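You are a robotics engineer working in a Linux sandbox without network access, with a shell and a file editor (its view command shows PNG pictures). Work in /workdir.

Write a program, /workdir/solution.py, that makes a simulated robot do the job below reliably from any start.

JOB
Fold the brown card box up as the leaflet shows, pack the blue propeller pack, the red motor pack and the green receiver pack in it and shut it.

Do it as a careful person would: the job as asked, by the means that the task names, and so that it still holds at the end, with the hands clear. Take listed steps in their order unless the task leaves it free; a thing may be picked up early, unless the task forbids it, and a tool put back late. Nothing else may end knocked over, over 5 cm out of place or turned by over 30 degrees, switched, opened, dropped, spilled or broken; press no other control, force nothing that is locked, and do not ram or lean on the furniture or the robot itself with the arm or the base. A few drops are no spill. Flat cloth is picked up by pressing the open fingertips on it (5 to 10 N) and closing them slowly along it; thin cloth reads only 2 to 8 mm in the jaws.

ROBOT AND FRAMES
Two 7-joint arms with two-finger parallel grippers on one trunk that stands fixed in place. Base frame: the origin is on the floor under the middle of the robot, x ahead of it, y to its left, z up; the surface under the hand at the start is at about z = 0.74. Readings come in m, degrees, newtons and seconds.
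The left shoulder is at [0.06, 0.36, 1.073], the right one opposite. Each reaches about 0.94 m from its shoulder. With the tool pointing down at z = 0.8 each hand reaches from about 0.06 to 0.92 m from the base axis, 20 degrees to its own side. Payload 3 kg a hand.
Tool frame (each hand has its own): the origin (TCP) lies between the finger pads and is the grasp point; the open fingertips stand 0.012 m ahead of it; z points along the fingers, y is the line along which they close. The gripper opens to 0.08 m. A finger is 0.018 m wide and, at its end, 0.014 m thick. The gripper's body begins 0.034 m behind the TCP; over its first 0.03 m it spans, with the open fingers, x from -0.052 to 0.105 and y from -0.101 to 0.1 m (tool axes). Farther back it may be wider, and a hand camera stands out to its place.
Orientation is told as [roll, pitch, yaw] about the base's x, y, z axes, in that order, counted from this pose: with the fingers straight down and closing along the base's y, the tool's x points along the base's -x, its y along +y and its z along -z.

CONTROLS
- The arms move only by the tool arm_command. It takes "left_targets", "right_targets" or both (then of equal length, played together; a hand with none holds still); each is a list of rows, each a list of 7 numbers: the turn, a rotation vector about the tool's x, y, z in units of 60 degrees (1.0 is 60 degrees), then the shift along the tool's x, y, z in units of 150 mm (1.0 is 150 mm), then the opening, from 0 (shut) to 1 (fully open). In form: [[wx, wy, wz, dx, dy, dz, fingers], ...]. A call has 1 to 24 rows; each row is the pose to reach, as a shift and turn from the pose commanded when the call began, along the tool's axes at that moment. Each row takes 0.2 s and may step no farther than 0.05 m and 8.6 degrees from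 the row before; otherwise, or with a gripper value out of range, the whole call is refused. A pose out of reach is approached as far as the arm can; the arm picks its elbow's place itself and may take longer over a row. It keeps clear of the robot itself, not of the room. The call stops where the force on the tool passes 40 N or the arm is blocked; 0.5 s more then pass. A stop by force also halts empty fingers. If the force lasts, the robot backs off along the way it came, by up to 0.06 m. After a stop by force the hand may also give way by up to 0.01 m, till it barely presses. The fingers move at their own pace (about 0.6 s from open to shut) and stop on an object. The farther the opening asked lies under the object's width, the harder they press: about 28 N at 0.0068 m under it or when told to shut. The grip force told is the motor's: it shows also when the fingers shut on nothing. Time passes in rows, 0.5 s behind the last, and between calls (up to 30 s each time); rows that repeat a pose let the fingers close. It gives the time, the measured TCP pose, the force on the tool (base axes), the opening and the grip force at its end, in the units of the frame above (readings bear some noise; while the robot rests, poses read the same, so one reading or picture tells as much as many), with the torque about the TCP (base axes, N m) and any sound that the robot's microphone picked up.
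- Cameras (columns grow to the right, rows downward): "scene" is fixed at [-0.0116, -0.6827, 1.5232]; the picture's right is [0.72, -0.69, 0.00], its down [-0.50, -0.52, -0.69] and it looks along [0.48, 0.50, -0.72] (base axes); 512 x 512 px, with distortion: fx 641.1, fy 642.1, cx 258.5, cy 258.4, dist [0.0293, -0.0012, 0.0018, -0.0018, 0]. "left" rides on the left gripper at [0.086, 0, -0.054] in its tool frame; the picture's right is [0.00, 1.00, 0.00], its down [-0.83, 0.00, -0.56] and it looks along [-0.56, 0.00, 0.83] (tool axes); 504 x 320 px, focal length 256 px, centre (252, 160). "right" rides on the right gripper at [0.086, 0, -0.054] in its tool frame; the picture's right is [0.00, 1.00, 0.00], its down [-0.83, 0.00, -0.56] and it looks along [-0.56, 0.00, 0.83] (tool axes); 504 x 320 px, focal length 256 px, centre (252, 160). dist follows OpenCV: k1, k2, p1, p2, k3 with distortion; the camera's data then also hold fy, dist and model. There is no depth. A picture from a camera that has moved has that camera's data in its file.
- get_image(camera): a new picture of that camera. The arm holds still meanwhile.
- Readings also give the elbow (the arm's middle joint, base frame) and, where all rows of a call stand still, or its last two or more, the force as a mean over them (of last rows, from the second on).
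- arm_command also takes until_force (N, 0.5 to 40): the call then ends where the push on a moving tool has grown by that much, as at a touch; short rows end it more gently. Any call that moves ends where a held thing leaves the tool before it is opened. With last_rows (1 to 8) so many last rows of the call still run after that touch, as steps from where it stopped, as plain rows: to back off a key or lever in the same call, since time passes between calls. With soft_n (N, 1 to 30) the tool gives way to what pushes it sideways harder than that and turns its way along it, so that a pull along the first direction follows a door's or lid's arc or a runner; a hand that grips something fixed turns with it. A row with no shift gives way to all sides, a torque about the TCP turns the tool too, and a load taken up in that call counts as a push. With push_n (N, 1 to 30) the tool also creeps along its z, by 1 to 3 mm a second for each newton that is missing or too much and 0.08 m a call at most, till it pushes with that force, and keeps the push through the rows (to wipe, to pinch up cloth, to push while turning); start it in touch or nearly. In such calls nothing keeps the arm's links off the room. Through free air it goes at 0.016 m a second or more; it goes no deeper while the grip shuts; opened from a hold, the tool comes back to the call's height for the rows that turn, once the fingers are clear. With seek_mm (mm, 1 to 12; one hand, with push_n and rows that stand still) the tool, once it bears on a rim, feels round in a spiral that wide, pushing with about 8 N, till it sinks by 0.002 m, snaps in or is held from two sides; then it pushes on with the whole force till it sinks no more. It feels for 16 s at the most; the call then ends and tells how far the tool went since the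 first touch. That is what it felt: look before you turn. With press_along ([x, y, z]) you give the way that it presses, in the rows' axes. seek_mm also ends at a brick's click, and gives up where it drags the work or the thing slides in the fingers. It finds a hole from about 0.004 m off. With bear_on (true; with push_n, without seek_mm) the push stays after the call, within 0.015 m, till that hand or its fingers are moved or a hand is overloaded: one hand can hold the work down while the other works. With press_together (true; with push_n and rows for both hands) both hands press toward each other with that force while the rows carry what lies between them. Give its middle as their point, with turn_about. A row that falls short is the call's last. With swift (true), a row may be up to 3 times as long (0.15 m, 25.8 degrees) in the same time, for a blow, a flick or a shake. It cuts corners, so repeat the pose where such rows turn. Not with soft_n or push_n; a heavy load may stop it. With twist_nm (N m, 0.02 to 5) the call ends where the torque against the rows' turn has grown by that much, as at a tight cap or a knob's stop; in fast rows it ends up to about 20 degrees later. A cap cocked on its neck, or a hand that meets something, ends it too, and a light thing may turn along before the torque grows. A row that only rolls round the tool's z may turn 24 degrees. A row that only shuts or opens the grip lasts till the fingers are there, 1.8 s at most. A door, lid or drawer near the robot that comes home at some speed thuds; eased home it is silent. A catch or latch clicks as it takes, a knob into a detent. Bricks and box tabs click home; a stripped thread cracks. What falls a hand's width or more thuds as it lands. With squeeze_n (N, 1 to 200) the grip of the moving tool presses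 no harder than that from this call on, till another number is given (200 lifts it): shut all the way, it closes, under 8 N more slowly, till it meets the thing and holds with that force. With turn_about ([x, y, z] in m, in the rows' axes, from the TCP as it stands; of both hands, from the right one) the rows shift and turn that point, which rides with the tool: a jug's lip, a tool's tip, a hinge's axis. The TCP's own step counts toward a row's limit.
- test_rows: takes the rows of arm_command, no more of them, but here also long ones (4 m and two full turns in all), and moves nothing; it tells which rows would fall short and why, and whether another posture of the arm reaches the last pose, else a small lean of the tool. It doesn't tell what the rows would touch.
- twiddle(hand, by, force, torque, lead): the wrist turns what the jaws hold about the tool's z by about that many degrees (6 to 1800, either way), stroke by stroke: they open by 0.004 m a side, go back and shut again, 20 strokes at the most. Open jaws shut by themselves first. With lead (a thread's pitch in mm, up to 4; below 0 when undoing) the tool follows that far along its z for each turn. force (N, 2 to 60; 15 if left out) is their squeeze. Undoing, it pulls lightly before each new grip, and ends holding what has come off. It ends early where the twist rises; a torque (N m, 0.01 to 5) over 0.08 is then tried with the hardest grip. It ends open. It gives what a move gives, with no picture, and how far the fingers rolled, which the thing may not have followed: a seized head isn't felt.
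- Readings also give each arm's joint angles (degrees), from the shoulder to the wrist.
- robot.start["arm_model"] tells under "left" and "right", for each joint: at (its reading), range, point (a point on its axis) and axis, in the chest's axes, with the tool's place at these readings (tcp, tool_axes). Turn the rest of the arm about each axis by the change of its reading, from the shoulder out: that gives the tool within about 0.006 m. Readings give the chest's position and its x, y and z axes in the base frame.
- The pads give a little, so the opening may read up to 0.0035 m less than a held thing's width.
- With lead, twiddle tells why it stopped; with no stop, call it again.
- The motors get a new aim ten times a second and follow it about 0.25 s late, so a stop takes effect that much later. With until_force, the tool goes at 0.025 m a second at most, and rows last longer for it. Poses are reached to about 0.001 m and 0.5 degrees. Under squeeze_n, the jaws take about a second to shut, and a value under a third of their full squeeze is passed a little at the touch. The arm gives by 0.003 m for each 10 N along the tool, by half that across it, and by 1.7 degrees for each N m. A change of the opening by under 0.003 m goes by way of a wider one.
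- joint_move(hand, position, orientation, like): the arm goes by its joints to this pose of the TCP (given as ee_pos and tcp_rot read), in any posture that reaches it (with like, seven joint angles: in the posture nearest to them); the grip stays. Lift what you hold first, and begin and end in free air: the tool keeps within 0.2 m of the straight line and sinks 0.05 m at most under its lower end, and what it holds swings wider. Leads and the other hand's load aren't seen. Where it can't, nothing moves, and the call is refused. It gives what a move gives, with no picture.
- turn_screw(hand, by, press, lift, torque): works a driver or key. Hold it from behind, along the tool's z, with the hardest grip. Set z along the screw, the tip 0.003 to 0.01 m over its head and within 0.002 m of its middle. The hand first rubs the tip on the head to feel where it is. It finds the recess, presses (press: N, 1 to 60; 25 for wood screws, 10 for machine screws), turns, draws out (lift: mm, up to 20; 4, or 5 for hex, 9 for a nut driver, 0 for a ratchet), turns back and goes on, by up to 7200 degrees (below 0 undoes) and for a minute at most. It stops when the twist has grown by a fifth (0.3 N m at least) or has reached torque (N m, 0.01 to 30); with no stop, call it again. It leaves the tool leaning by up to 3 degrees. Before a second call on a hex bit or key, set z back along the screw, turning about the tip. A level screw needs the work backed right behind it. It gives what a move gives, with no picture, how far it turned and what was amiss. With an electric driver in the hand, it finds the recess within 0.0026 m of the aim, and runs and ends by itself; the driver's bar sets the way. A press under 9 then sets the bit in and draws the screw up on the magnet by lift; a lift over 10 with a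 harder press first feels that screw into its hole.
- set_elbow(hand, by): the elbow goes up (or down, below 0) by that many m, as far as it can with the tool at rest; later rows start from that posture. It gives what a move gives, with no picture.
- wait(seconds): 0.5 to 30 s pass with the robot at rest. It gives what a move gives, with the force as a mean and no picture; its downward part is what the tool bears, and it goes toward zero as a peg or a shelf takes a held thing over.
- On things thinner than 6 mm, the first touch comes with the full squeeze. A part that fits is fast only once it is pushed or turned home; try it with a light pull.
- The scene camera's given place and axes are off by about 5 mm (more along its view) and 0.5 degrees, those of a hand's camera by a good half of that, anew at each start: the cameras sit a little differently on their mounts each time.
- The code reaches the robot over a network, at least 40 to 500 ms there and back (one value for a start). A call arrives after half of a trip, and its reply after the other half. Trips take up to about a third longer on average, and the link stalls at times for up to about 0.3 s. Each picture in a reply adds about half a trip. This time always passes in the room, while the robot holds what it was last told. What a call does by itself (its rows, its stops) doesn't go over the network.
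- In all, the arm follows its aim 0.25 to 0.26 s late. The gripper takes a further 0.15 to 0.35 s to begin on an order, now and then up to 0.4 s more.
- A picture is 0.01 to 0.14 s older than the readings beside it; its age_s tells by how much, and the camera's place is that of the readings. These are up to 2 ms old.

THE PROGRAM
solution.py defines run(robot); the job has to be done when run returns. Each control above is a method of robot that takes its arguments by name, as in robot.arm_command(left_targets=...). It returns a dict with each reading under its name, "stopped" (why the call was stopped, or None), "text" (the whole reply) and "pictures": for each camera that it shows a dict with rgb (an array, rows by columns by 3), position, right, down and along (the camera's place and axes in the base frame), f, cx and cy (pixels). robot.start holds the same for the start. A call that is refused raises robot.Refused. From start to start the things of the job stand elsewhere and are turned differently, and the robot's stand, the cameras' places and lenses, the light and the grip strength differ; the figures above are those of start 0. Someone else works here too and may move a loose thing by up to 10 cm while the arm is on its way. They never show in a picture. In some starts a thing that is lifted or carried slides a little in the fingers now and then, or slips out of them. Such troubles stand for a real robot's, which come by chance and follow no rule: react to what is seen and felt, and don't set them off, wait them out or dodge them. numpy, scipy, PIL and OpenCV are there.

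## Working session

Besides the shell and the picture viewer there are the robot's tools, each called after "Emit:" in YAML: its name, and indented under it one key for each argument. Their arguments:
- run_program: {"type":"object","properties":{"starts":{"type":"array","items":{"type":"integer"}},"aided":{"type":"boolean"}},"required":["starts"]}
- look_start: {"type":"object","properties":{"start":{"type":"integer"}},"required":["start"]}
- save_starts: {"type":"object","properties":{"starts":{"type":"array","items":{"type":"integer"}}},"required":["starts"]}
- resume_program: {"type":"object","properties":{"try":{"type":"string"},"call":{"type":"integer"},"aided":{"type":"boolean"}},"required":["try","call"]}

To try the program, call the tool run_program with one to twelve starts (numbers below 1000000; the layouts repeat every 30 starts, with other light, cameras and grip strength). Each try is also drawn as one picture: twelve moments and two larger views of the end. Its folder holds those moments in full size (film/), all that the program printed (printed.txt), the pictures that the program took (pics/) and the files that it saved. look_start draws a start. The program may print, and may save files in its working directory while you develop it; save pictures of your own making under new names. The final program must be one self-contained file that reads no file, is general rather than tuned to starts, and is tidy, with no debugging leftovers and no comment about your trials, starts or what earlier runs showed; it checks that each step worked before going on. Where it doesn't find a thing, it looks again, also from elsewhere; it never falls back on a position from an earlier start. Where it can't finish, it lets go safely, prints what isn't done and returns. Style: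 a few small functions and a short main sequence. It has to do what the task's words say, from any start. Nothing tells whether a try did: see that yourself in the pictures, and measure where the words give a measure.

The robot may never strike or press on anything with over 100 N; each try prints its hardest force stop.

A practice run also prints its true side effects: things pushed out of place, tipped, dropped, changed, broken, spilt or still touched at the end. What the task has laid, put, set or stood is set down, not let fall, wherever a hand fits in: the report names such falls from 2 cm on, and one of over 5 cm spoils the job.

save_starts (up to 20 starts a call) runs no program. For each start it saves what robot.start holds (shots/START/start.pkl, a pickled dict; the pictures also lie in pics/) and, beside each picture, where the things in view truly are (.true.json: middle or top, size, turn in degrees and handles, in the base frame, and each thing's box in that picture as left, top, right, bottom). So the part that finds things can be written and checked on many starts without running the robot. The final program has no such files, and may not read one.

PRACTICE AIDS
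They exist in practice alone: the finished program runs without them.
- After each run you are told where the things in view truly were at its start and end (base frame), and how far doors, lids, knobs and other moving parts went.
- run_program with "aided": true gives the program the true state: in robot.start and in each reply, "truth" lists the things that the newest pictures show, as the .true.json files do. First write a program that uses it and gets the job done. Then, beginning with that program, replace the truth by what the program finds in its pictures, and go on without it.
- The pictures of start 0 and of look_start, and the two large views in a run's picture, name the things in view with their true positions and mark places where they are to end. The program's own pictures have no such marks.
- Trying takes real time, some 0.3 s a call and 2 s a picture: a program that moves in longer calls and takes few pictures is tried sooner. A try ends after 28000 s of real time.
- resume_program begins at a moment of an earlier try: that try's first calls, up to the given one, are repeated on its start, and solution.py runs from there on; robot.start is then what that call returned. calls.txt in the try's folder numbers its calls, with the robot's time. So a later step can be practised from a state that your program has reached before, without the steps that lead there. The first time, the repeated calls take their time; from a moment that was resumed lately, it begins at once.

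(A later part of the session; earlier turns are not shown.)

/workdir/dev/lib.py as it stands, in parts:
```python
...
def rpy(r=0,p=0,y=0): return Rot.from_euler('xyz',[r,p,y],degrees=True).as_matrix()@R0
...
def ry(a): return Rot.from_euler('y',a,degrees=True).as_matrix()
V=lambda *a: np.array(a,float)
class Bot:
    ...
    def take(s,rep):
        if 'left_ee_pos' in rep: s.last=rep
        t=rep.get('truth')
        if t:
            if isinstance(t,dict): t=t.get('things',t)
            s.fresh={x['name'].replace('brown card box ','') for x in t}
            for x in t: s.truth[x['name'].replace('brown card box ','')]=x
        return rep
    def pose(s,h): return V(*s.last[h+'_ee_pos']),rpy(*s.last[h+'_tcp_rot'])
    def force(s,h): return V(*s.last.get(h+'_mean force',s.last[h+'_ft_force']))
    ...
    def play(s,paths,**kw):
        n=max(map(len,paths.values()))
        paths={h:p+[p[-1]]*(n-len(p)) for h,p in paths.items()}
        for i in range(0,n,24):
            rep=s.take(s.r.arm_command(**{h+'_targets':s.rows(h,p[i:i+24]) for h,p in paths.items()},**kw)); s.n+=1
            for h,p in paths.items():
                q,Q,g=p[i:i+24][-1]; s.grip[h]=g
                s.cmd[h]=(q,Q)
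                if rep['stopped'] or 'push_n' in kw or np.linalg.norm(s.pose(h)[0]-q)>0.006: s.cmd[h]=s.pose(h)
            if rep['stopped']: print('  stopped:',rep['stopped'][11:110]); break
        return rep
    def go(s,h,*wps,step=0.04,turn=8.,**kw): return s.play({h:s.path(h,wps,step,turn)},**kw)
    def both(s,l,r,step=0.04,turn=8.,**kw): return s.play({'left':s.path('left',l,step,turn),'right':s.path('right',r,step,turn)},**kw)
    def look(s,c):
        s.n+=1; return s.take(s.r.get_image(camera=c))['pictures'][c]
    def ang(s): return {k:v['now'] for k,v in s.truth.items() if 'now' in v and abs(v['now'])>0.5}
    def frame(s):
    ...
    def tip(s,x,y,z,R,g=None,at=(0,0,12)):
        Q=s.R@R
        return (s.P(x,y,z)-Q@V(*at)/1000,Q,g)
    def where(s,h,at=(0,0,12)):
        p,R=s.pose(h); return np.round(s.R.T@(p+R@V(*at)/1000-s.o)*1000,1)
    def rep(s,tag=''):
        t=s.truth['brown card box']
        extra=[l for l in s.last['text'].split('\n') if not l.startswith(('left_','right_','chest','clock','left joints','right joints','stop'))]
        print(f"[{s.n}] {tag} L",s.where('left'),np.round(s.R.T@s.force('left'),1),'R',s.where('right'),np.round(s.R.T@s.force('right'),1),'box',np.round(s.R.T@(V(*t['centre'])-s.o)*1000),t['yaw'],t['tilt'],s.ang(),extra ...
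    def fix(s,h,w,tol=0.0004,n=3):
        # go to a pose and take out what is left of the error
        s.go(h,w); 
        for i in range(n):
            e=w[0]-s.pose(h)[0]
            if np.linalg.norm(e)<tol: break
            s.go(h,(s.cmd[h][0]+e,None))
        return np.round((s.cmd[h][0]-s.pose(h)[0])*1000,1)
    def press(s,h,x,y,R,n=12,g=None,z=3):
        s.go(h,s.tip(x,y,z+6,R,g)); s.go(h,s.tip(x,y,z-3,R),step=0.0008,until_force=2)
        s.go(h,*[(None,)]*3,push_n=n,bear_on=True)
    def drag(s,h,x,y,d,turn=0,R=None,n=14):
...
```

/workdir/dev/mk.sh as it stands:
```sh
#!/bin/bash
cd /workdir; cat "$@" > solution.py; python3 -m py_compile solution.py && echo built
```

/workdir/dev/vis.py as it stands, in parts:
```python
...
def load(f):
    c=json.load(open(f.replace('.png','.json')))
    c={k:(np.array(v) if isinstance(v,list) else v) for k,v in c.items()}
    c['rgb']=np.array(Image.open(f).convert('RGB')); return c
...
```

```bash
cd /workdir; cat > dev/kin.py <<'E'
import numpy as np, pickle
from scipy.spatial.transform import Rotation as Rot
M=pickle.load(open('/workdir/shots/0/start.pkl','rb'))['arm_model']
CH=np.array([0,0,1.073])
def fk(h,q):
    m=M[h]; R=np.eye(3); t=np.zeros(3); P=[];A=[]
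    for i in range(7):
        p=R@np.array(m['point'][i])+t; a=R@np.array(m['axis'][i]); a/=np.linalg.norm(a); P.append(p+CH);A.append(a)
        Q=Rot.from_rotvec(a*np.radians(q[i]-m['at'][i])).as_matrix(); R=Q@R; t=Q@(t-p)+p
    return R@np.array(m['tcp'])+t+CH, R@np.array(m['tool_axes']).T, np.array(P), np.array(A)
def ik(h,p,R,q0=None,it=60):
    m=M[h]; q=np.array(m['at'] if q0 is None else q0,float); lo,hi=np.array(m['range']).T
    for _ in range(it):
        x,Q,P,A=fk(h,q)
        e=np.r_[p-x,0.3*Rot.from_matrix(R@Q.T).as_rotvec()]
        J=np.vstack([np.cross(A,x-P).T,0.3*A.T]); Ji=J.T@np.linalg.inv(J@J.T+1e-4*np.eye(6))
        n=np.zeros(7); n[2]=-np.radians(q[2]-10)*0.2; n[4]=-np.radians(q[4])*0.1
        d=Ji@e+(np.eye(7)-Ji@J)@n; d*=min(1,0.3/max(abs(d).max(),1e-9))
        q=np.clip(q+np.degrees(d),lo,hi)
        if np.linalg.norm(e)<2e-4 and abs(d).max()<2e-3: break
    return q,np.linalg.norm(e)
def spheres(h,q,g=1.):
    x,R,P,A=fk(h,q); S=[]
    def add(n,pts,r): S.extend((n,p,r) for p in pts)
    L=lambda a,b,n: np.linspace(a,b,n)
    T=lambda *v: x+R@np.array(v)/1000
    for z in(-46,-70,-90):
        for xx in(-18,18): add('hand',L(T(xx,-90,z),T(xx,90,z),13),0.013)
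    add('cam',[T(86,0,-56)],0.023); add('cam',L(T(30,0,-90),T(80,0,-62),5),0.008)
    for s in(-1,1):
        add('finger',L(T(0,s*(7+40*g),4),T(0,s*(16+40*g),-30),5),0.009)
    add('l7',L(T(0,0,-115),T(0,0,-255),7),0.046); add('l7',[T(0,-60,-128),T(0,60,-128)],0.028)
    W=P[5]; a=A[5]
    add('l6',L(W,T(0,0,-207),3),0.05); add('l6',L(W-a*0.02,W+a*0.085,4),0.05)
    E=P[3]; u=(W-E)/np.linalg.norm(W-E)
    add('l5',L(W+a*0.085,W+a*0.07-A[4]*np.sign(A[4]@u)*0.16,5),0.04); add('l5',L(W-A[4]*np.sign(A[4]@u)*0.17,W-A[4]*np.sign(A[4]@u)*0.36,6),0.06)
    add('elbow',L(E-A[3]*0.06,E+A[3]*0.06,3),0.06)
    return S
def clear(Sa,Sb):
    a=np.array([s[1] for s in Sa]);b=np.array([s[1] for s in Sb])
    d=np.linalg.norm(a[:,None]-b[None],axis=2)-np.array([s[2] for s in Sa])[:,None]-np.array([s[2] for s in Sb])[None]
    i,j=np.unravel_index(d.argmin(),d.shape); return round(d.min()*1000),Sa[i][0],Sb[j][0]
if __name__=='__main__':
    np.set_printoptions(precision=3,suppress=True)
    print(fk('left',[24.0, 44.1, 19.1, 112.6, -7.2, 15.5, -43.9])[0],[0.5094, -0.0898, 0.7568])
    for h,q in(('left',[24.0, 44.1, 19.1, 112.6, -7.2, 15.5, -43.9]),('right',[25.6, 17.9, -5.1, 166.6, -18.0, -4.4, 36.5])):
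        x,R,P,A=fk(h,q); print(x,A[5],ik(h,x,R))
E
python3 dev/kin.py
cat > dev/e8.py <<'E'
def run(robot):
    b=Bot(robot)
    b.frame(); print(b.o,b.a)
    b.drag('right',0,-50,(-0.02,0),-b.a)
    RR=rpy(0,0,0);RL=ry(8)@rpy(0,0,-179)
    b.go('right',b.tip(-140,-35,60,RR,0))
    b.go('left',b.tip(10,200,120,rpy(0,0,-90),1),b.tip(25,25,100,RL,1),b.tip(25,25,20,RL,1))
    b.press('left',25,25,RL,25,z=4.2); b.rep('hold')
    at=(-9,0,12)
    b.fix('right',b.tip(-126,-35,-1,RR,0,at)); b.rep()
    H=[(None,)]*3
    for x in np.arange(-123,-117,0.8):
        b.go('right',b.tip(x,-35,-1,RR,0,at),*H); b.rep(f'x {x:.1f}')
        if (b.R.T@b.force('right'))[0]<-5.5: break
    x0=x
    for a in (5,10,15,20,30,40,50,60,70):
        r=np.radians(a)
        b.go('right',b.tip(x0+51*(1-np.cos(r))-1.5*np.sin(r),-35,-1+51*np.sin(r)-max(0,a-50)*.3,RR,0,at),*H,step=0.003); b.rep(f'lift {a}')
    print(b.last['text'])
    b.go('right',b.tip(-140,-35,45,RR,0,at),step=0.01); b.rep('released')
    b.take(robot.wait(seconds=5)); b.rep('later')
    b.look('right');b.look('scene')
E
dev/mk.sh dev/lib.py dev/e8.py
```

```text
[ 0.51  -0.09   0.756] [0.5094, -0.0898, 0.7568]
[ 0.51  -0.09   0.756] [ 0.691  0.701 -0.174] (array([ 28.777,  43.069,  15.114, 112.679,   2.331,  15.36 , -50.693]), np.float64(8.909970348190005e-06))
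[ 0.342 -0.228  0.752] [-0.625  0.781 -0.002] (array([ 25.77 ,  17.728,   0.317, 167.105,   3.425,  -4.575,  20.469]), np.float64(3.6114981208232984e-05))
built
```

Emit:
resume_program:
  try: "runs/008_start0"
  call: 28
  aided: true

```text
start 0: the program ran to its end; ended at 106 s after 32 calls; force stops 0; side effects: spares box is still touched; picture: runs/010_start0/film.png
truly, at the start (base frame, m): brown card box middle [0.48, -0.162, 0.741], turned -178.0 degrees; blue propeller pack middle [0.34, 0.184, 0.749], turned -122.0 degrees; brown card box inside top [0.48, -0.164, 0.743], turned -178.0 degrees; red motor pack middle [0.422, 0.145, 0.75], turned 77.0 degrees; green receiver pack middle [0.606, 0.153, 0.748], turned 20.0 degrees; box leaflet middle [0.699, -0.17, 0.873], turned -90.0 degrees; brown card box left side middle [0.577, -0.159, 0.741], turned to -0.0 degrees (shut 90.0, open 0.0); brown card box left back ear middle [0.581, -0.27, 0.741], turned to 0.0 degrees (shut 90.0, open 0.0); brown card box back wall middle [0.484, -0.274, 0.741], turned to -0.0 degrees (shut 90.0, open 0.0); brown card box left front ear middle [0.573, -0.046, 0.741], turned to -0.0 degrees (shut 90.0, open 0.0); brown card box inner wall middle [0.473, 0.007, 0.741], turned to 0.0 degrees (shut 90.0, open 0.0); brown card box front wall middle [0.476, -0.05, 0.741], turned to -0.0 degrees (shut 90.0, open 0.0); brown card box right side middle [0.383, -0.166, 0.741], turned to -0.0 degrees (shut 90.0, open 0.0); brown card box wall top middle [0.475, -0.021, 0.741], turned to -0.0 degrees (shut 90.0, open 0.0); brown card box right back ear middle [0.387, -0.277, 0.741], turned to 0.0 degrees (shut 90.0, open 0.0); brown card box left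 lid wing middle [0.575, -0.382, 0.741], turned to 0.0 degrees (shut 90.0, open 0.0)
truly, at the end (base frame, m): brown card box middle [0.402, -0.163, 0.741], turned -178.0 degrees; blue propeller pack middle [0.34, 0.184, 0.749], turned -122.0 degrees; brown card box inside top [0.402, -0.165, 0.743], turned -178.0 degrees; red motor pack middle [0.422, 0.145, 0.75], turned 77.0 degrees; green receiver pack middle [0.606, 0.153, 0.748], turned 20.0 degrees; brown card box left side middle [0.499, -0.159, 0.742], turned to 0.2 degrees (shut 90.0, open 0.0); brown card box right side middle [0.304, -0.167, 0.741], turned to 0.0 degrees (shut 90.0, open 0.0); brown card box front wall middle [0.397, -0.051, 0.742], turned to 0.0 degrees (shut 90.0, open 0.0); brown card box right back ear middle [0.309, -0.279, 0.742], turned to 0.1 degrees (shut 90.0, open 0.0); brown card box left front ear middle [0.494, -0.047, 0.742], turned to 0.0 degrees (shut 90.0, open 0.0); brown card box wall top middle [0.396, -0.022, 0.742], turned to -0.0 degrees (shut 90.0, open 0.0); brown card box back wall middle [0.406, -0.275, 0.741], turned to 0.0 degrees (shut 90.0, open 0.0); brown card box inner wall middle [0.395, 0.007, 0.742], turned to -0.0 degrees (shut 90.0, open 0.0); brown card box right front ear middle [0.3, -0.055, 0.742], turned to 0.0 degrees (shut 90.0, open 0.0); brown card box left back ear middle [0.503, -0.271, 0.742], turned to 0.1 degrees (shut 90.0, open 0.0); brown card box right lid wing middle [0.324, -0.389, 0.742], turned to 0.1 degrees (shut 90.0, open 0.0)
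truly, parts that move: brown card box left side turns from 90 (shut) to 0 (open) degrees: -0 at the start, -0 to 0.2 on the way, 0.2 at the end; brown card box left back ear turns from 90 (shut) to 0 (open) degrees: 0 at the start, 0 to 0.1 on the way, 0.1 at the end; brown card box back wall turns from 90 (shut) to 0 (open) degrees: -0 at the start, -0 to 0.1 on the way, 0 at the end; brown card box left front ear turns from 90 (shut) to 0 (open) degrees: -0 at the start, -0 to -0 on the way, 0 at the end; brown card box inner wall turns from 90 (shut) to 0 (open) degrees: 0 at the start, 0 to 0 on the way, -0 at the end; brown card box front wall turns from 90 (shut) to 0 (open) degrees: -0 at the start, -0 to -0 on the way, 0 at the end; brown card box right side turns from 90 (shut) to 0 (open) degrees: -0 at the start, -0 to 7.6 on the way, 0 at the end; brown card box wall top turns from 90 (shut) to 0 (open) degrees: -0 at the start, -0 to -0 on the way, -0 at the end
.4 L [26.2 23.7  3.9] [-1.5  4.9 25.3] R [-130.8  -35.2   -0.8] [-5.1  0.  -0. ] box [ 0. -1.  1.] -178.0 0 {} 
[19] x -120.6 L [26.4 23.6  3.9] [-0.5  4.2 24.8] R [-130.3  -34.9   -1.3] [-8.3 -0.8  0.6] box [ 0. -1.  1.] -178.0 0 {} 
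[20] lift 5 L [26.5 23.6  3.9] [ 0.   4.1 24.6] R [-130.2  -34.8    2.8] [-7.  -1.7 -0.5] box [ 0. -1.  1.] -178.0 0 {'right side': 4.4} 
[21] lift 10 L [26.6 23.6  3.9] [ 0.   4.  24.8] R [-129.9  -34.4    7. ] [-3.7  0.3 -1.5] box [ 0. -1.  1.] -178.0 0 {'right side': 7.6} 
[22] lift 15 L [26.6 23.4  3.9] [-0.2  3.9 25.2] R [-127.3  -34.1   12.8] [-2.9  0.1 -0.8] box [ 1. -1.  1.] -178.0 0 {} 
[23] lift 20 L [26.6 23.3  3.9] [ 0.1  3.8 24.8] R [-126.3  -33.4   16.4] [0.1 0.  0.1] box [ 1. -1.  1.] -178.0 0 {} 
[24] lift 30 L [26.6 23.3  3.9] [ 0.2  3.6 24.6] R [-122.8  -33.8   23.5] [ 0.1 -0.1  0. ] box [ 1. -1.  1.] -178.0 0 {} 
[25] lift 40 L [26.6 23.3  3.9] [-0.   3.6 24.6] R [-117.1  -33.5   31.3] [-0.1  0.   0.3] box [ 1. -1.  1.] -178.0 0 {} 
[26] lift 50 L [26.6 23.3  3.9] [-0.   3.5 24.5] R [-111.7  -34.2   37.1] [0.1 0.1 0. ] box [ 1. -1.  1.] -178.0 0 {} 
[27] lift 60 L [26.6 23.2  3.9] [ 0.2  3.8 24.5] R [-104.7  -34.4   39.2] [ 0.1 -0.1 -0.2] box [ 1. -1.  1.] -178.0 0 {} 
[28] lift 70 L [26.6 23.2  3.9] [ 0.1  3.5 24.5] R [-96.5 -34.   41.1] [-0.2 -0.1  0. ] box [ 1. -1.  1.] -178.0 0 {} 
clock: 97.7
left_ee_pos: [0.4278, -0.1372, 0.7558]
left_tcp_rot: [0.0, -7.3, -176.4]
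left_ft_force: [-0.2, 3.1, 24.6]
left_mean force: [-0.05, 3.47, 24.49]
left_still pressing with: 25
left_wrist_torque: [0.21, -0.17, 0.18]
left_gripper_width: 0.0794
left_gripper_force: 0.1
left_joint angles: [25.3, 47.3, 27.9, 105.2, -23.8, 38.5, -110.8]
left_elbow: [0.2977, 0.2072, 1.2329]
right_ee_pos: [0.3055, -0.1993, 0.7931]
right_tcp_rot: [-0.1, 0.0, 2.0]
right_ft_force: [-0.3, 0.5, 0.8]
right_mean force: [-0.15, -0.09, 0.01]
right_wrist_torque: [0.01, 0.03, -0.01]
right_gripper_width: 0.0
right_gripper_force: 22.4
right_joint angles: [109.3, 15.6, -57.4, 166.4, 69.0, 14.0, -17.6]
right_elbow: [0.0856, -0.217, 1.3637]
right joints allow a turn about the tool's z of: [0.0, -120.0]
chest position: [-0.0005, 0.0001, 1.073]
chest axes: [[1.0, 0.0, 0.0004], [0.0, 1.0, -0.0002], [-0.0004, 0.0002, 1.0]]
[29] released L [26.6 23.3  3.9] [ 0.7  3.2 24.3] R [-147.5  -34.2   44.5] [-0.3 -0.2 -0.4] box [ 1. -1.  1.] -178.0 0 {} 
[29] later L [26.6 23.3  3.9] [ 0.1  3.3 24.4] R [-147.2  -34.2   44.5] [ 0.  -0.1 -0. ] box [ 1. -1.  1.] -178.0 0 {}
```

```bash
cd /workdir; python3 - <<'E'
s=open('dev/lib.py').read()
s=s.replace("""        print(f"[{s.n}] {tag} L",""","""        print(f"[{s.n}] {tag} L",""")
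s=s.replace("def ang(s): return {k:v['now'] for k,v in s.truth.items() if 'now' in v and abs(v['now'])>0.5}",
"def ang(s): return ' '.join(''.join(w[0] for w in k.split())+'=%.0f'%v['now'] for k,v in s.truth.items() if 'now' in v and abs(v['now'])>0.9 and k in s.fresh)")
s=s.replace("print('  stopped:',rep['stopped'][11:110]); break","print('  stop:',rep['stopped'][11:75]) if 'as was asked' not in rep['stopped'] else None; break")
open('dev/lib.py','w').write(s)
E
cat > dev/e9.py <<'E'
def run(robot):
    b=Bot(robot)
    b.both([(V(0.45,0.2,0.95),rpy(0,0,0),0)],[(V(0.45,-0.25,1.0),rpy(0,10,0),0)])
    b.look('scene'); b.frame(); print(b.o,b.a)
    b.drag('right',0,-50,(-0.03,0),-b.a)
    RR=rpy(0,0,0);RL=ry(5)@rpy(0,0,-179)
    b.go('right',b.tip(-140,-35,60,RR,0))
    b.go('left',b.tip(10,200,120,rpy(0,0,-90),1),b.tip(25,15,100,RL,1),b.tip(25,15,20,RL,1))
    b.press('left',25,15,RL,28,z=4.2); b.rep('hold')
    at=(-9,0,12)
    b.go('right',b.tip(-140,-35,3,RR,0,at))
    b.fix('right',b.tip(-125,-35,1.1,RR,0,at)); b.rep()
    H=[(None,)]*3
    e=b.cmd['right'][0]-b.pose('right')[0]
    for x in np.arange(-122,-115,1):
        w=b.tip(x,-35,1.1,RR,0,at)
        b.go('right',(w[0]+e,w[1]),*H); b.rep(f'x {x:.1f}')
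        if (b.R.T@b.force('right'))[0]<-10: break
    p,Q=b.cmd['right']
    arc=lambda a:(p+b.R@V(51*(1-np.cos(np.radians(a)))-1.5*np.sin(np.radians(a)),0,51*np.sin(np.radians(a))-max(0,a-50)*.3)/1000,Q)
    b.go('right',*[arc(a) for a in (4,8,13,18,24,30)],*H); b.rep('30')
    b.go('right',*[arc(a) for a in (36,42,48,54,60)],*H); b.rep('60')
    b.go('right',*[arc(a) for a in (65,70,75)],*H); b.rep('75')
    b.go('right',b.tip(-140,-35,45,RR,0,at),step=0.01); b.rep('released')
    b.take(robot.wait(seconds=5)); b.rep('later')
E
dev/mk.sh dev/lib.py dev/e9.py
```

```text
built
```

Emit:
run_program:
  starts: [0]
  aided: true

```text
start 0: the program ran to its end; ended at 52 s after 28 calls; force stops 0; side effects: spares box is still touched; picture: runs/011_start0/film.png
truly, at the start (base frame, m): brown card box middle [0.48, -0.162, 0.741], turned -178.0 degrees; blue propeller pack middle [0.34, 0.184, 0.749], turned -122.0 degrees; brown card box inside top [0.48, -0.164, 0.743], turned -178.0 degrees; red motor pack middle [0.422, 0.145, 0.75], turned 77.0 degrees; green receiver pack middle [0.606, 0.153, 0.748], turned 20.0 degrees; box leaflet middle [0.699, -0.17, 0.873], turned -90.0 degrees; brown card box left side middle [0.577, -0.159, 0.741], turned to -0.0 degrees (shut 90.0, open 0.0); brown card box left back ear middle [0.581, -0.27, 0.741], turned to 0.0 degrees (shut 90.0, open 0.0); brown card box back wall middle [0.484, -0.274, 0.741], turned to -0.0 degrees (shut 90.0, open 0.0); brown card box left front ear middle [0.573, -0.046, 0.741], turned to -0.0 degrees (shut 90.0, open 0.0); brown card box inner wall middle [0.473, 0.007, 0.741], turned to 0.0 degrees (shut 90.0, open 0.0); brown card box front wall middle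 [0.476, -0.05, 0.741], turned to -0.0 degrees (shut 90.0, open 0.0); brown card box right side middle [0.383, -0.166, 0.741], turned to -0.0 degrees (shut 90.0, open 0.0); brown card box wall top middle [0.475, -0.021, 0.741], turned to -0.0 degrees (shut 90.0, open 0.0); brown card box right back ear middle [0.387, -0.277, 0.741], turned to 0.0 degrees (shut 90.0, open 0.0); brown card box left lid wing middle [0.575, -0.382, 0.741], turned to 0.0 degrees (shut 90.0, open 0.0)
truly, at the end (base frame, m): brown card box middle [0.459, -0.164, 0.741], turned -178.0 degrees; brown card box inside top [0.459, -0.165, 0.743], turned -178.0 degrees; red motor pack middle [0.422, 0.145, 0.75], turned 77.0 degrees; green receiver pack middle [0.606, 0.153, 0.748], turned 20.0 degrees; brown card box left side middle [0.556, -0.161, 0.741], turned to 0.1 degrees (shut 90.0, open 0.0); brown card box right side middle [0.362, -0.166, 0.741], turned to 0.0 degrees (shut 90.0, open 0.0); brown card box front wall middle [0.456, -0.051, 0.742], turned to 0.0 degrees (shut 90.0, open 0.0); brown card box right back ear middle [0.365, -0.278, 0.742], turned to 0.3 degrees (shut 90.0, open 0.0); brown card box left front ear middle [0.553, -0.049, 0.742], turned to 0.0 degrees (shut 90.0, open 0.0); brown card box wall top middle [0.455, -0.022, 0.742], turned to -0.0 degrees (shut 90.0, open 0.0); brown card box back wall middle [0.462, -0.276, 0.741], turned to 0.1 degrees (shut 90.0, open 0.0); brown card box left back ear middle [0.559, -0.273, 0.742], turned to 0.1 degrees (shut 90.0, open 0.0); brown card box inner wall middle [0.454, 0.006, 0.742], turned to -0.0 degrees (shut 90.0, open 0.0); brown card box right front ear middle [0.359, -0.054, 0.742], turned to -0.0 degrees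 (shut 90.0, open 0.0); brown card box right lid wing middle [0.378, -0.388, 0.742], turned to 0.1 degrees (shut 90.0, open 0.0); box leaflet middle [0.699, -0.17, 0.873], turned -90.0 degrees
truly, parts that move: brown card box left side turns from 90 (shut) to 0 (open) degrees: -0 at the start, -0 to 0.1 on the way, 0.1 at the end; brown card box left back ear turns from 90 (shut) to 0 (open) degrees: 0 at the start, 0 to 0.1 on the way, 0.1 at the end; brown card box back wall turns from 90 (shut) to 0 (open) degrees: -0 at the start, -0 to 0.1 on the way, 0.1 at the end; brown card box left front ear turns from 90 (shut) to 0 (open) degrees: -0 at the start, -0 to -0 on the way, 0 at the end; brown card box inner wall turns from 90 (shut) to 0 (open) degrees: 0 at the start, 0 to 0 on the way, -0 at the end; brown card box front wall turns from 90 (shut) to 0 (open) degrees: -0 at the start, -0 to -0 on the way, 0 at the end; brown card box right side turns from 90 (shut) to 0 (open) degrees: -0 at the start, -0 to 0.2 on the way, 0 at the end; brown card box wall top turns from 90 (shut) to 0 (open) degrees: -0 at the start, -0 to -0 on the way, -0 at the end
[ 0.4798 -0.1624  0.74  ] 2.0713649399165206
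drag -> [ 0.4569 -0.1616  0.74  ] 1.2598371146426928
[13] hold L [28.  16.3  3.3] [-3.9  7.  19.6] R [-140.   -34.1   61.2] [-0.1  0.1  0.2] box [ 0. -0.  1.] -179.0 0  
[16]  L [28.1 16.   3.2] [-4.8  8.7 28.2] R [-134.3  -34.8    1. ] [ 0.1 -0.5  0.1] box [ 1. -1.  1.] -179.0 0  
[17] x -122.0 L [28.2 15.9  3.2] [-4.6  8.6 28.5] R [-132.   -33.9    1.4] [-0.  -0.4  0.2] box [ 1. -1.  1.] -179.0 0  
[18] x -121.0 L [28.2 15.9  3.2] [-4.2  8.3 28. ] R [-130.9  -33.7    1.5] [ 0.1  0.  -0.2] box [ 1. -1.  1.] -179.0 0  
[19] x -120.0 L [28.3 15.8  3.2] [-4.3  7.9 28.5] R [-130.3  -34.1    0.8] [ 0.1 -0.   0. ] box [ 1. -1.  1.] -179.0 0  
[20] x -119.0 L [28.  15.8  3.6] [-4.2  7.6 27.8] R [-130.1  -33.8    0.9] [-2.5  0.7  0. ] box [ 1. -1.  1.] -179.0 0  
[21] x -118.0 L [28.3 15.6  3.7] [-3.5  7.  27.7] R [-129.8  -34.2    0.7] [-5.9 -0.2  0.5] box [ 1. -1.  1.] -179.0 0  
[22] x -117.0 L [28.4 15.5  3.7] [-3.1  6.5 27.4] R [-129.7  -34.3    0.7] [-5.  -0.9  0.3] box [ 1. -1.  1.] -179.0 0  
[23] x -116.0 L [28.5 15.5  3.7] [-2.8  6.1 27.3] R [-129.5  -34.4    0.6] [-8.  -1.3  1.9] box [ 1. -1.  1.] -179.0 0  
[24] 30 L [29.  15.3  3.4] [-2.2  5.1 26.8] R [-120.   -33.1   26.2] [-0.4  0.1  0.1] box [ 2. -1.  1.] -178.0 0  
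[25] 60 L [29.1 15.2  3.4] [-1.9  5.3 26.7] R [-103.3  -34.    42.4] [ 0.3 -0.  -0.2] box [ 2. -2.  1.] -178.0 0  
[26] 75 L [29.1 15.2  3.4] [-1.6  4.6 26.7] R [-103.3  -34.    42.4] [ 0.6 -0.8  0.2] box [ 2. -2.  1.] -178.0 0  ['right hand out of reach, approached as far as the arm can: row 1 (row 1: the arm would meet the other arm; short by 0.004 m and 0.0 degrees)']
[27] released L [29.1 15.2  3.3] [-2.2  4.7 28. ] R [-148.4  -34.5   45.9] [-0.4 -0.5 -0.2] box [ 2. -2.  1.] -178.0 0  
[27] later L [29.1 15.1  3.3] [-2.   4.7 28.6] R [-148.3  -34.5   45.7] [-0.1 -0.  -0. ] box [ 2. -2.  1.] -178.0 0
```

```bash
cd /workdir; tail -9 runs/011_start0/calls.txt | tr '\n' ';'; cat > dev/e10.py <<'E'
def run(robot):
    b=Bot(robot)
    b.frame(); print(b.o,b.a)
    b.rep('start'); p,Q=b.cmd['right']
    H=[(None,)]*2
    for k in range(1,9):
        b.go('right',(p+V(0,0,0.001*k),Q),*H); b.rep(f'{k}'); print('     ',b.truth['right side']['now'],b.last['right_tcp_rot'],b.last['right_wrist_torque'])
        if k==1: b.look('right')
E
dev/mk.sh dev/lib.py dev/e10.py
```

```text
20 33.6 s arm_command;21 35.1 s arm_command;22 36.7 s arm_command;23 38.2 s arm_command;24 40.8 s arm_command;25 43.2 s arm_command;26 44.1 s arm_command;27 45.9 s arm_command;28 51.6 s wait;built
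```

Emit:
resume_program:
  try: "runs/011_start0"
  call: 23
  aided: true

```text
start 0: the program ran to its end; ended at 49 s after 9 calls; force stops 0; side effects: spares box is still touched; spares box right side is still touched; picture: runs/012_start0/film.png
truly, at the start (base frame, m): brown card box middle [0.48, -0.162, 0.741], turned -178.0 degrees; blue propeller pack middle [0.34, 0.184, 0.749], turned -122.0 degrees; brown card box inside top [0.48, -0.164, 0.743], turned -178.0 degrees; red motor pack middle [0.422, 0.145, 0.75], turned 77.0 degrees; green receiver pack middle [0.606, 0.153, 0.748], turned 20.0 degrees; box leaflet middle [0.699, -0.17, 0.873], turned -90.0 degrees; brown card box left side middle [0.577, -0.159, 0.741], turned to -0.0 degrees (shut 90.0, open 0.0); brown card box left back ear middle [0.581, -0.27, 0.741], turned to 0.0 degrees (shut 90.0, open 0.0); brown card box back wall middle [0.484, -0.274, 0.741], turned to -0.0 degrees (shut 90.0, open 0.0); brown card box left front ear middle [0.573, -0.046, 0.741], turned to -0.0 degrees (shut 90.0, open 0.0); brown card box inner wall middle [0.473, 0.007, 0.741], turned to 0.0 degrees (shut 90.0, open 0.0); brown card box front wall middle [0.476, -0.05, 0.741], turned to -0.0 degrees (shut 90.0, open 0.0); brown card box right side middle [0.383, -0.166, 0.741], turned to -0.0 degrees (shut 90.0, open 0.0); brown card box wall top middle [0.475, -0.021, 0.741], turned to -0.0 degrees (shut 90.0, open 0.0); brown card box right back ear middle [0.387, -0.277, 0.741], turned to 0.0 degrees (shut 90.0, open 0.0); brown card box left lid wing middle [0.575, -0.382, 0.741], turned to 0.0 degrees (shut 90.0, open 0.0)
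truly, at the end (base frame, m): brown card box middle [0.459, -0.163, 0.741], turned -178.0 degrees; brown card box inside top [0.459, -0.165, 0.743], turned -178.0 degrees; red motor pack middle [0.422, 0.145, 0.75], turned 77.0 degrees; green receiver pack middle [0.606, 0.153, 0.748], turned 20.0 degrees; brown card box right side middle [0.362, -0.166, 0.744], turned to 6.3 degrees (shut 90.0, open 0.0); brown card box left side middle [0.556, -0.16, 0.742], turned to 0.1 degrees (shut 90.0, open 0.0); brown card box right back ear middle [0.366, -0.278, 0.744], turned to 0.2 degrees (shut 90.0, open 0.0); brown card box front wall middle [0.456, -0.051, 0.742], turned to 0.0 degrees (shut 90.0, open 0.0); brown card box left front ear middle [0.552, -0.048, 0.742], turned to 0.0 degrees (shut 90.0, open 0.0); brown card box wall top middle [0.455, -0.022, 0.742], turned to -0.0 degrees (shut 90.0, open 0.0); brown card box back wall middle [0.462, -0.276, 0.741], turned to 0.1 degrees (shut 90.0, open 0.0); brown card box left back ear middle [0.559, -0.272, 0.742], turned to 0.1 degrees (shut 90.0, open 0.0); brown card box right front ear middle [0.359, -0.054, 0.744], turned to -0.0 degrees (shut 90.0, open 0.0); brown card box inner wall middle [0.454, 0.006, 0.742], turned to -0.0 degrees (shut 90.0, open 0.0); brown card box right lid wing middle [0.379, -0.389, 0.742], turned to 0.0 degrees (shut 90.0, open 0.0); box leaflet middle [0.699, -0.17, 0.873], turned -90.0 degrees
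truly, parts that move: brown card box left side turns from 90 (shut) to 0 (open) degrees: -0 at the start, -0 to 0.1 on the way, 0.1 at the end; brown card box left back ear turns from 90 (shut) to 0 (open) degrees: 0 at the start, 0 to 0.1 on the way, 0.1 at the end; brown card box back wall turns from 90 (shut) to 0 (open) degrees: -0 at the start, -0 to 0.1 on the way, 0.1 at the end; brown card box left front ear turns from 90 (shut) to 0 (open) degrees: -0 at the start, -0 to -0 on the way, 0 at the end; brown card box inner wall turns from 90 (shut) to 0 (open) degrees: 0 at the start, 0 to 0 on the way, -0 at the end; brown card box front wall turns from 90 (shut) to 0 (open) degrees: -0 at the start, -0 to -0 on the way, 0 at the end; brown card box right side turns from 90 (shut) to 0 (open) degrees: -0 at the start, -0 to 6.3 on the way, 6.3 at the end; brown card box wall top turns from 90 (shut) to 0 (open) degrees: -0 at the start, -0 to -0 on the way, -0 at the end
[ 0.4578 -0.1627  0.74  ] 1.4920414670094715
[0] start L [27.9 16.3  3.6] [-2.7  6.  27. ] R [-131.1  -33.5    1. ] [-7.7 -1.6  1.5] box [ 0. -0.  1.] -178.0 0  
[1] 1 L [28.  16.2  3.6] [-2.4  5.5 27. ] R [-130.7  -33.5    2. ] [-8.1 -1.6 -0.6] box [ 0. -0.  1.] -178.0 0 rs=1 
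      1.1 [-0.3, 0.1, 1.3] [-0.04, 0.12, -0.02]
[3] 2 L [28.2 16.1  3.6] [-1.8  5.3 26.9] R [-130.5  -33.7    2.8] [-8.  -1.8 -0.8] box [ 0. -0.  1.] -178.0 0 rs=2 
      2.0 [-0.3, 0.1, 1.3] [-0.04, 0.08, 0.01]
[4] 3 L [28.4 16.1  3.6] [-1.3  5.3 26.6] R [-130.4  -33.9    4.3] [-8.2 -1.9 -1. ] box [ 0. -0.  1.] -178.0 0 rs=4 
      3.5 [-0.3, 0.1, 1.3] [-0.07, 0.1, 0.02]
[5] 4 L [28.3 16.   3.4] [-1.5  5.  26.5] R [-130.2  -34.     4.5] [-7.5 -1.3 -1.4] box [ 1. -0.  1.] -178.0 0 rs=4 
      3.8 [-0.3, 0.1, 1.3] [-0.05, 0.12, 0.0]
[6] 5 L [28.4 15.9  3.4] [-1.5  3.9 27.4] R [-130.   -33.1    5.8] [-6.1 -2.1 -0.7] box [ 1. -0.  1.] -178.0 0 rs=5 
      4.8 [-0.3, 0.0, 1.3] [-0.04, 0.1, -0.02]
[7] 6 L [28.5 15.9  3.4] [-1.4  4.3 28.1] R [-129.8  -33.3    6.2] [-5.9  0.4 -1.2] box [ 1. -0.  1.] -178.0 0 rs=5 
      5.1 [-0.3, 0.0, 1.3] [0.0, 0.05, 0.01]
[8] 7 L [28.6 15.8  3.4] [-1.3  4.  28.1] R [-129.6  -33.4    6.3] [-7.6 -0.7 -1. ] box [ 1. -0.  1.] -178.0 0 rs=5 
      5.1 [-0.3, 0.1, 1.3] [-0.01, 0.1, 0.01]
[9] 8 L [28.7 15.8  3.4] [-1.   3.9 28.3] R [-129.6  -33.5    7.7] [-7.8 -0.8 -1. ] box [ 1. -0.  1.] -178.0 0 rs=6 
      6.3 [-0.3, 0.1, 1.3] [-0.01, 0.11, -0.01]
```

```bash
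cd /workdir; cat > dev/e11.py <<'E'
def run(robot):
    b=Bot(robot)
    b.frame(); print(b.o,b.a)
    b.rep('start'); p,Q=b.cmd['right']
    H=[(None,)]*2
    arc=lambda a:(p+b.R@V(51*(1-np.cos(np.radians(a)))-1.5*np.sin(np.radians(a)),0,51*np.sin(np.radians(a))-max(0,a-50)*.3)/1000,Q)
    for A in (np.arange(1,8,1.),np.arange(8,15,1.),np.arange(16,25,1.5),np.arange(26,41,2),np.arange(42,57,2)):
        b.go('right',*[arc(a) for a in A],*H); b.rep(f'{A[-1]}')
    RR=rpy(0,0,0)
    b.go('right',b.tip(-140,-35,45,RR,0),step=0.004); b.rep('released')
    b.take(robot.wait(seconds=5)); b.rep('later')
    b.go('left',(b.cmd['left'][0]+V(0,0,0.1),None)); b.rep('left up')
    b.look('right')
E
dev/mk.sh dev/lib.py dev/e11.py
```

```text
built
```

Emit:
resume_program:
  try: "runs/011_start0"
  call: 23
  aided: true

```text
start 0: the program ran to its end; ended at 61 s after 9 calls; force stops 0; side effects: none; picture: runs/013_start0/film.png
truly, at the start (base frame, m): brown card box middle [0.48, -0.162, 0.741], turned -178.0 degrees; blue propeller pack middle [0.34, 0.184, 0.749], turned -122.0 degrees; brown card box inside top [0.48, -0.164, 0.743], turned -178.0 degrees; red motor pack middle [0.422, 0.145, 0.75], turned 77.0 degrees; green receiver pack middle [0.606, 0.153, 0.748], turned 20.0 degrees; box leaflet middle [0.699, -0.17, 0.873], turned -90.0 degrees; brown card box left side middle [0.577, -0.159, 0.741], turned to -0.0 degrees (shut 90.0, open 0.0); brown card box left back ear middle [0.581, -0.27, 0.741], turned to 0.0 degrees (shut 90.0, open 0.0); brown card box back wall middle [0.484, -0.274, 0.741], turned to -0.0 degrees (shut 90.0, open 0.0); brown card box left front ear middle [0.573, -0.046, 0.741], turned to -0.0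 degrees (shut 90.0, open 0.0); brown card box inner wall middle [0.473, 0.007, 0.741], turned to 0.0 degrees (shut 90.0, open 0.0); brown card box front wall middle [0.476, -0.05, 0.741], turned to -0.0 degrees (shut 90.0, open 0.0); brown card box right side middle [0.383, -0.166, 0.741], turned to -0.0 degrees (shut 90.0, open 0.0); brown card box wall top middle [0.475, -0.021, 0.741], turned to -0.0 degrees (shut 90.0, open 0.0); brown card box right back ear middle [0.387, -0.277, 0.741], turned to 0.0 degrees (shut 90.0, open 0.0); brown card box left lid wing middle [0.575, -0.382, 0.741], turned to 0.0 degrees (shut 90.0, open 0.0)
truly, at the end (base frame, m): brown card box middle [0.458, -0.163, 0.741], turned -178.0 degrees; brown card box inside top [0.458, -0.165, 0.743], turned -178.0 degrees; red motor pack middle [0.422, 0.145, 0.75], turned 77.0 degrees; brown card box right side middle [0.361, -0.166, 0.742], turned to 0.0 degrees (shut 90.0, open 0.0); brown card box right back ear middle [0.364, -0.278, 0.742], turned to 0.2 degrees (shut 90.0, open 0.0); brown card box left side middle [0.555, -0.16, 0.742], turned to 0.2 degrees (shut 90.0, open 0.0); brown card box front wall middle [0.454, -0.051, 0.742], turned to 0.0 degrees (shut 90.0, open 0.0); brown card box left front ear middle [0.551, -0.048, 0.742], turned to 0.0 degrees (shut 90.0, open 0.0); brown card box wall top middle [0.453, -0.022, 0.742], turned to -0.0 degrees (shut 90.0, open 0.0); brown card box right front ear middle [0.357, -0.053, 0.742], turned to -0.0 degrees (shut 90.0, open 0.0); brown card box back wall middle [0.461, -0.275, 0.741], turned to -0.0 degrees (shut 90.0, open 0.0); brown card box left back ear middle [0.558, -0.272, 0.742], turned to 0.1 degrees (shut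 90.0, open 0.0); brown card box inner wall middle [0.453, 0.007, 0.742], turned to -0.0 degrees (shut 90.0, open 0.0); brown card box right lid wing middle [0.378, -0.388, 0.742], turned to 0.0 degrees (shut 90.0, open 0.0); box leaflet middle [0.699, -0.17, 0.873], turned -90.0 degrees; brown card box lid middle [0.464, -0.382, 0.741], turned to 0.0 degrees (shut 90.0, open 0.0)
truly, parts that move: brown card box left side turns from 90 (shut) to 0 (open) degrees: -0 at the start, -0 to 0.2 on the way, 0.2 at the end; brown card box left back ear turns from 90 (shut) to 0 (open) degrees: 0 at the start, 0 to 0.1 on the way, 0.1 at the end; brown card box back wall turns from 90 (shut) to 0 (open) degrees: -0 at the start, -0 to 0.1 on the way, -0 at the end; brown card box left front ear turns from 90 (shut) to 0 (open) degrees: -0 at the start, -0 to -0 on the way, 0 at the end; brown card box inner wall turns from 90 (shut) to 0 (open) degrees: 0 at the start, 0 to 0 on the way, -0 at the end; brown card box front wall turns from 90 (shut) to 0 (open) degrees: -0 at the start, -0 to -0 on the way, 0 at the end; brown card box right side turns from 90 (shut) to 0 (open) degrees: -0 at the start, -0 to 5.5 on the way, 0 at the end; brown card box wall top turns from 90 (shut) to 0 (open) degrees: -0 at the start, -0 to -0 on the way, -0 at the end
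[ 0.4579 -0.1627  0.74  ] 1.5746763819866203
[0] start L [27.9 16.2  3.6] [-2.7  6.  27. ] R [-131.2  -33.4    1. ] [-7.7 -1.5  1.5] box [ 0. -0.  1.] -178.0 0  
[1] 7.0 L [28.3 16.   3.6] [-1.8  5.1 26.7] R [-130.3  -33.5    6.1] [-7.4 -1.3 -1.1] box [ 0. -0.  1.] -178.0 0 rs=6 
[2] 14.0 L [28.4 16.1  3.3] [-1.6  4.7 27.8] R [-125.9  -32.4   13.5] [-2.6 -0.5 -0.3] box [ 1. -0.  1.] -178.0 0  
[3] 23.5 L [28.4 16.1  3.3] [-1.7  4.6 28.6] R [-123.6  -32.3   21.9] [-0.4 -0.   0.2] box [ 1. -0.  1.] -178.0 0  
[4] 40 L [28.4 16.   3.3] [-1.9  4.3 28.4] R [-116.3  -32.1   34.8] [ 0.4  0.1 -0.4] box [ 1. -0.  1.] -178.0 0  
[5] 56 L [28.4 16.   3.3] [-1.9  4.  28.5] R [-106.1  -32.4   42.2] [-0.1 -0.4 -0.1] box [ 1. -0.  1.] -178.0 0  
[6] released L [28.5 16.   3.3] [-2.4  5.9 29.9] R [-136.1  -34.4   45.4] [-0.7  0.3  0.3] box [ 1. -0.  1.] -178.0 0  
[6] later L [28.5 15.9  3.3] [-1.7  4.3 28.4] R [-136.   -34.5   45.2] [-0.   0.1 -0. ] box [ 1. -0.  1.] -178.0 0  
[7] left up L [28.9 18.4 87.8] [-0.2  0.3  0.1] R [-135.5  -34.8   44.9] [ 0.4 -0.2 -0.6] box [ 0. -0.  1.] -178.0 0
```

```bash
cd /workdir; cat > dev/e12.py <<'E'
def run(robot):
    b=Bot(robot)
    b.frame(); print(b.o,b.a)
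    h='right'; w=62.; y=-30
    def pose(phi,w,xa,z=3): return b.tip(xa,y,z,ry(phi)@rpy(0,0,90),w/80,at=(0,-(w/2+14),12))
    xa=-122.5-3+w+14
    phi=-1.5
    b.go(h,pose(phi,w,xa,30)); b.fix(h,pose(phi,w,xa,7)); print(b.last['right_tcp_rot'])
    b.go(h,pose(phi,w,xa,0),step=0.0006,until_force=2); 
    b.go(h,*[(None,)]*5,push_n=15); b.rep('pressed'); print(b.last['right_tcp_rot'],b.last['right_wrist_torque'],b.last['right_gripper_width'],'B',b.where(h,(0,w/2,12)),'A',b.where(h,(0,-w/2-14,12)))
    b.look(h)
    b.go(h,(None,None,0),*[(None,)]*4,squeeze_n=5); b.rep('squeezed'); w=b.last['right_gripper_width']*1000
    print(b.last['right_tcp_rot'],b.last['right_wrist_torque'],w,b.last['right_gripper_force'],'B',b.where(h,(0,w/2,12)),'A',b.where(h,(0,-w/2-14,12)))
    b.look(h)
E
dev/mk.sh dev/lib.py dev/e12.py; head -9 runs/011_start0/calls.txt
```

```text
built
1 1.5 s arm_command
2 1.8 s get_image
3 4.1 s arm_command
4 6.1 s arm_command
5 7.5 s arm_command
6 9.8 s arm_command
7 10.8 s arm_command
8 12.6 s arm_command
9 18.1 s arm_command
```

Emit:
resume_program:
  try: "runs/011_start0"
  call: 7
  aided: true

```text
start 0: the program ran to its end; ended at 28 s after 9 calls; force stops 0; side effects: spares box is still touched; spares box right side is still touched; picture: runs/014_start0/film.png
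truly, at the start (base frame, m): brown card box middle [0.48, -0.162, 0.741], turned -178.0 degrees; blue propeller pack middle [0.34, 0.184, 0.749], turned -122.0 degrees; brown card box inside top [0.48, -0.164, 0.743], turned -178.0 degrees; red motor pack middle [0.422, 0.145, 0.75], turned 77.0 degrees; green receiver pack middle [0.606, 0.153, 0.748], turned 20.0 degrees; box leaflet middle [0.699, -0.17, 0.873], turned -90.0 degrees; brown card box left side middle [0.577, -0.159, 0.741], turned to -0.0 degrees (shut 90.0, open 0.0); brown card box left back ear middle [0.581, -0.27, 0.741], turned to 0.0 degrees (shut 90.0, open 0.0); brown card box back wall middle [0.484, -0.274, 0.741], turned to -0.0 degrees (shut 90.0, open 0.0); brown card box left front ear middle [0.573, -0.046, 0.741], turned to -0.0 degrees (shut 90.0, open 0.0); brown card box inner wall middle [0.473, 0.007, 0.741], turned to 0.0 degrees (shut 90.0, open 0.0); brown card box front wall middle [0.476, -0.05, 0.741], turned to -0.0 degrees (shut 90.0, open 0.0); brown card box right side middle [0.383, -0.166, 0.741], turned to -0.0 degrees (shut 90.0, open 0.0); brown card box wall top middle [0.475, -0.021, 0.741], turned to -0.0 degrees (shut 90.0, open 0.0); brown card box right back ear middle [0.387, -0.277, 0.741], turned to 0.0 degrees (shut 90.0, open 0.0); brown card box left lid wing middle [0.575, -0.382, 0.741], turned to 0.0 degrees (shut 90.0, open 0.0)
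truly, at the end (base frame, m): brown card box middle [0.457, -0.162, 0.741], turned -179.0 degrees; brown card box inside top [0.457, -0.163, 0.743], turned -179.0 degrees; red motor pack middle [0.422, 0.145, 0.75], turned 77.0 degrees; green receiver pack middle [0.606, 0.153, 0.748], turned 20.0 degrees; brown card box right side middle [0.36, -0.164, 0.741], turned to 0.0 degrees (shut 90.0, open 0.0); brown card box right back ear middle [0.363, -0.276, 0.742], turned to 0.2 degrees (shut 90.0, open 0.0); brown card box back wall middle [0.46, -0.274, 0.742], turned to 0.1 degrees (shut 90.0, open 0.0); brown card box front wall middle [0.454, -0.049, 0.742], turned to -0.0 degrees (shut 90.0, open 0.0); brown card box left side middle [0.554, -0.159, 0.742], turned to 0.1 degrees (shut 90.0, open 0.0); brown card box right lid wing middle [0.376, -0.386, 0.742], turned to 0.0 degrees (shut 90.0, open 0.0); brown card box wall top middle [0.453, -0.02, 0.742], turned to -0.0 degrees (shut 90.0, open 0.0); brown card box left back ear middle [0.557, -0.271, 0.742], turned to 0.1 degrees (shut 90.0, open 0.0); brown card box lid middle [0.462, -0.381, 0.742], turned to -0.1 degrees (shut 90.0, open 0.0); brown card box inner wall middle [0.452, 0.008, 0.742], turned to -0.0 degrees (shut 90.0, open 0.0); brown card box left front ear middle [0.551, -0.047, 0.742], turned to -0.0 degrees (shut 90.0, open 0.0); brown card box left lid wing middle [0.549, -0.382, 0.742], turned to 0.0 degrees (shut 90.0, open 0.0)
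truly, parts that move: brown card box left side turns from 90 (shut) to 0 (open) degrees: -0 at the start, -0 to 0.1 on the way, 0.1 at the end; brown card box left back ear turns from 90 (shut) to 0 (open) degrees: 0 at the start, 0 to 0.1 on the way, 0.1 at the end; brown card box back wall turns from 90 (shut) to 0 (open) degrees: -0 at the start, -0 to 0.1 on the way, 0.1 at the end; brown card box left front ear turns from 90 (shut) to 0 (open) degrees: -0 at the start, -0 to -0 on the way, -0 at the end; brown card box inner wall turns from 90 (shut) to 0 (open) degrees: 0 at the start, 0 to 0 on the way, -0 at the end; brown card box front wall turns from 90 (shut) to 0 (open) degrees: -0 at the start, -0 to -0 on the way, -0 at the end; brown card box right side turns from 90 (shut) to 0 (open) degrees: -0 at the start, -0 to 0.2 on the way, 0 at the end; brown card box wall top turns from 90 (shut) to 0 (open) degrees: -0 at the start, -0 to -0 on the way, -0 at the end
[ 0.4566 -0.1617  0.74  ] 1.5284327698764741
[-1.4, -0.1, 91.3]
[6] pressed L [  4.1 362.6 199.4] [-0.1  0.1  0. ] R [-93.5 -29.2   1.8] [-3.9 -1.8 13.3] box [ 0. -0.  1.] -179.0 0  
[-2.0, -0.1, 91.2] [-0.05, -0.27, -0.09] 0.0612 B [-124.4  -29.     0.7] A [-48.5 -29.4   3.4]
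[8] squeezed L [  4.1 362.5 199.4] [-0.1 -0.   0. ] R [-92.9 -28.8   1.9] [-1.8 -1.8 13.1] box [ 0. -0.  1.] -179.0 0  
[-2.1, -0.1, 91.3] [-0.03, -0.24, 0.07] 58.2 5.5 B [-122.   -28.7    0.8] A [-49.9 -29.    3.5]
```

```bash
cd /workdir; cat > dev/e13.py <<'E'
def run(robot):
    b=Bot(robot)
    b.frame(); print(b.o,b.a)
    h='right'; b.grip[h]=0
    p,Q=b.cmd[h]; w=b.last['right_gripper_width']*1000
    c=p+Q@V(0,-w/2-14,12)/1000
    def arc(a):
        T=b.R@ry(a)@b.R.T
        return (c+T@(p-c),T@Q,0)
    for A in (np.arange(.6,3.1,.6),np.arange(3.6,6.1,.6),np.arange(6.6,9.1,.6),np.arange(10,14.1,1),np.arange(15,20.1,1),np.arange(21,28.1,1)):
        b.go(h,*[arc(a) for a in A],(None,),(None,)); b.rep(f'{A[-1]:.0f}'); w=b.last['right_gripper_width']*1000
        print('     ',b.truth['right side']['now'],b.last['right_tcp_rot'],b.last['right_wrist_torque'],w,b.last['right_gripper_force'],'B',b.where(h,(0,w/2,12)),'A',b.where(h,(0,-w/2-14,12)))
        if b.truth['right side']['now']<1: break
    b.look(h)
E
dev/mk.sh dev/lib.py dev/e13.py
```

```text
built
```

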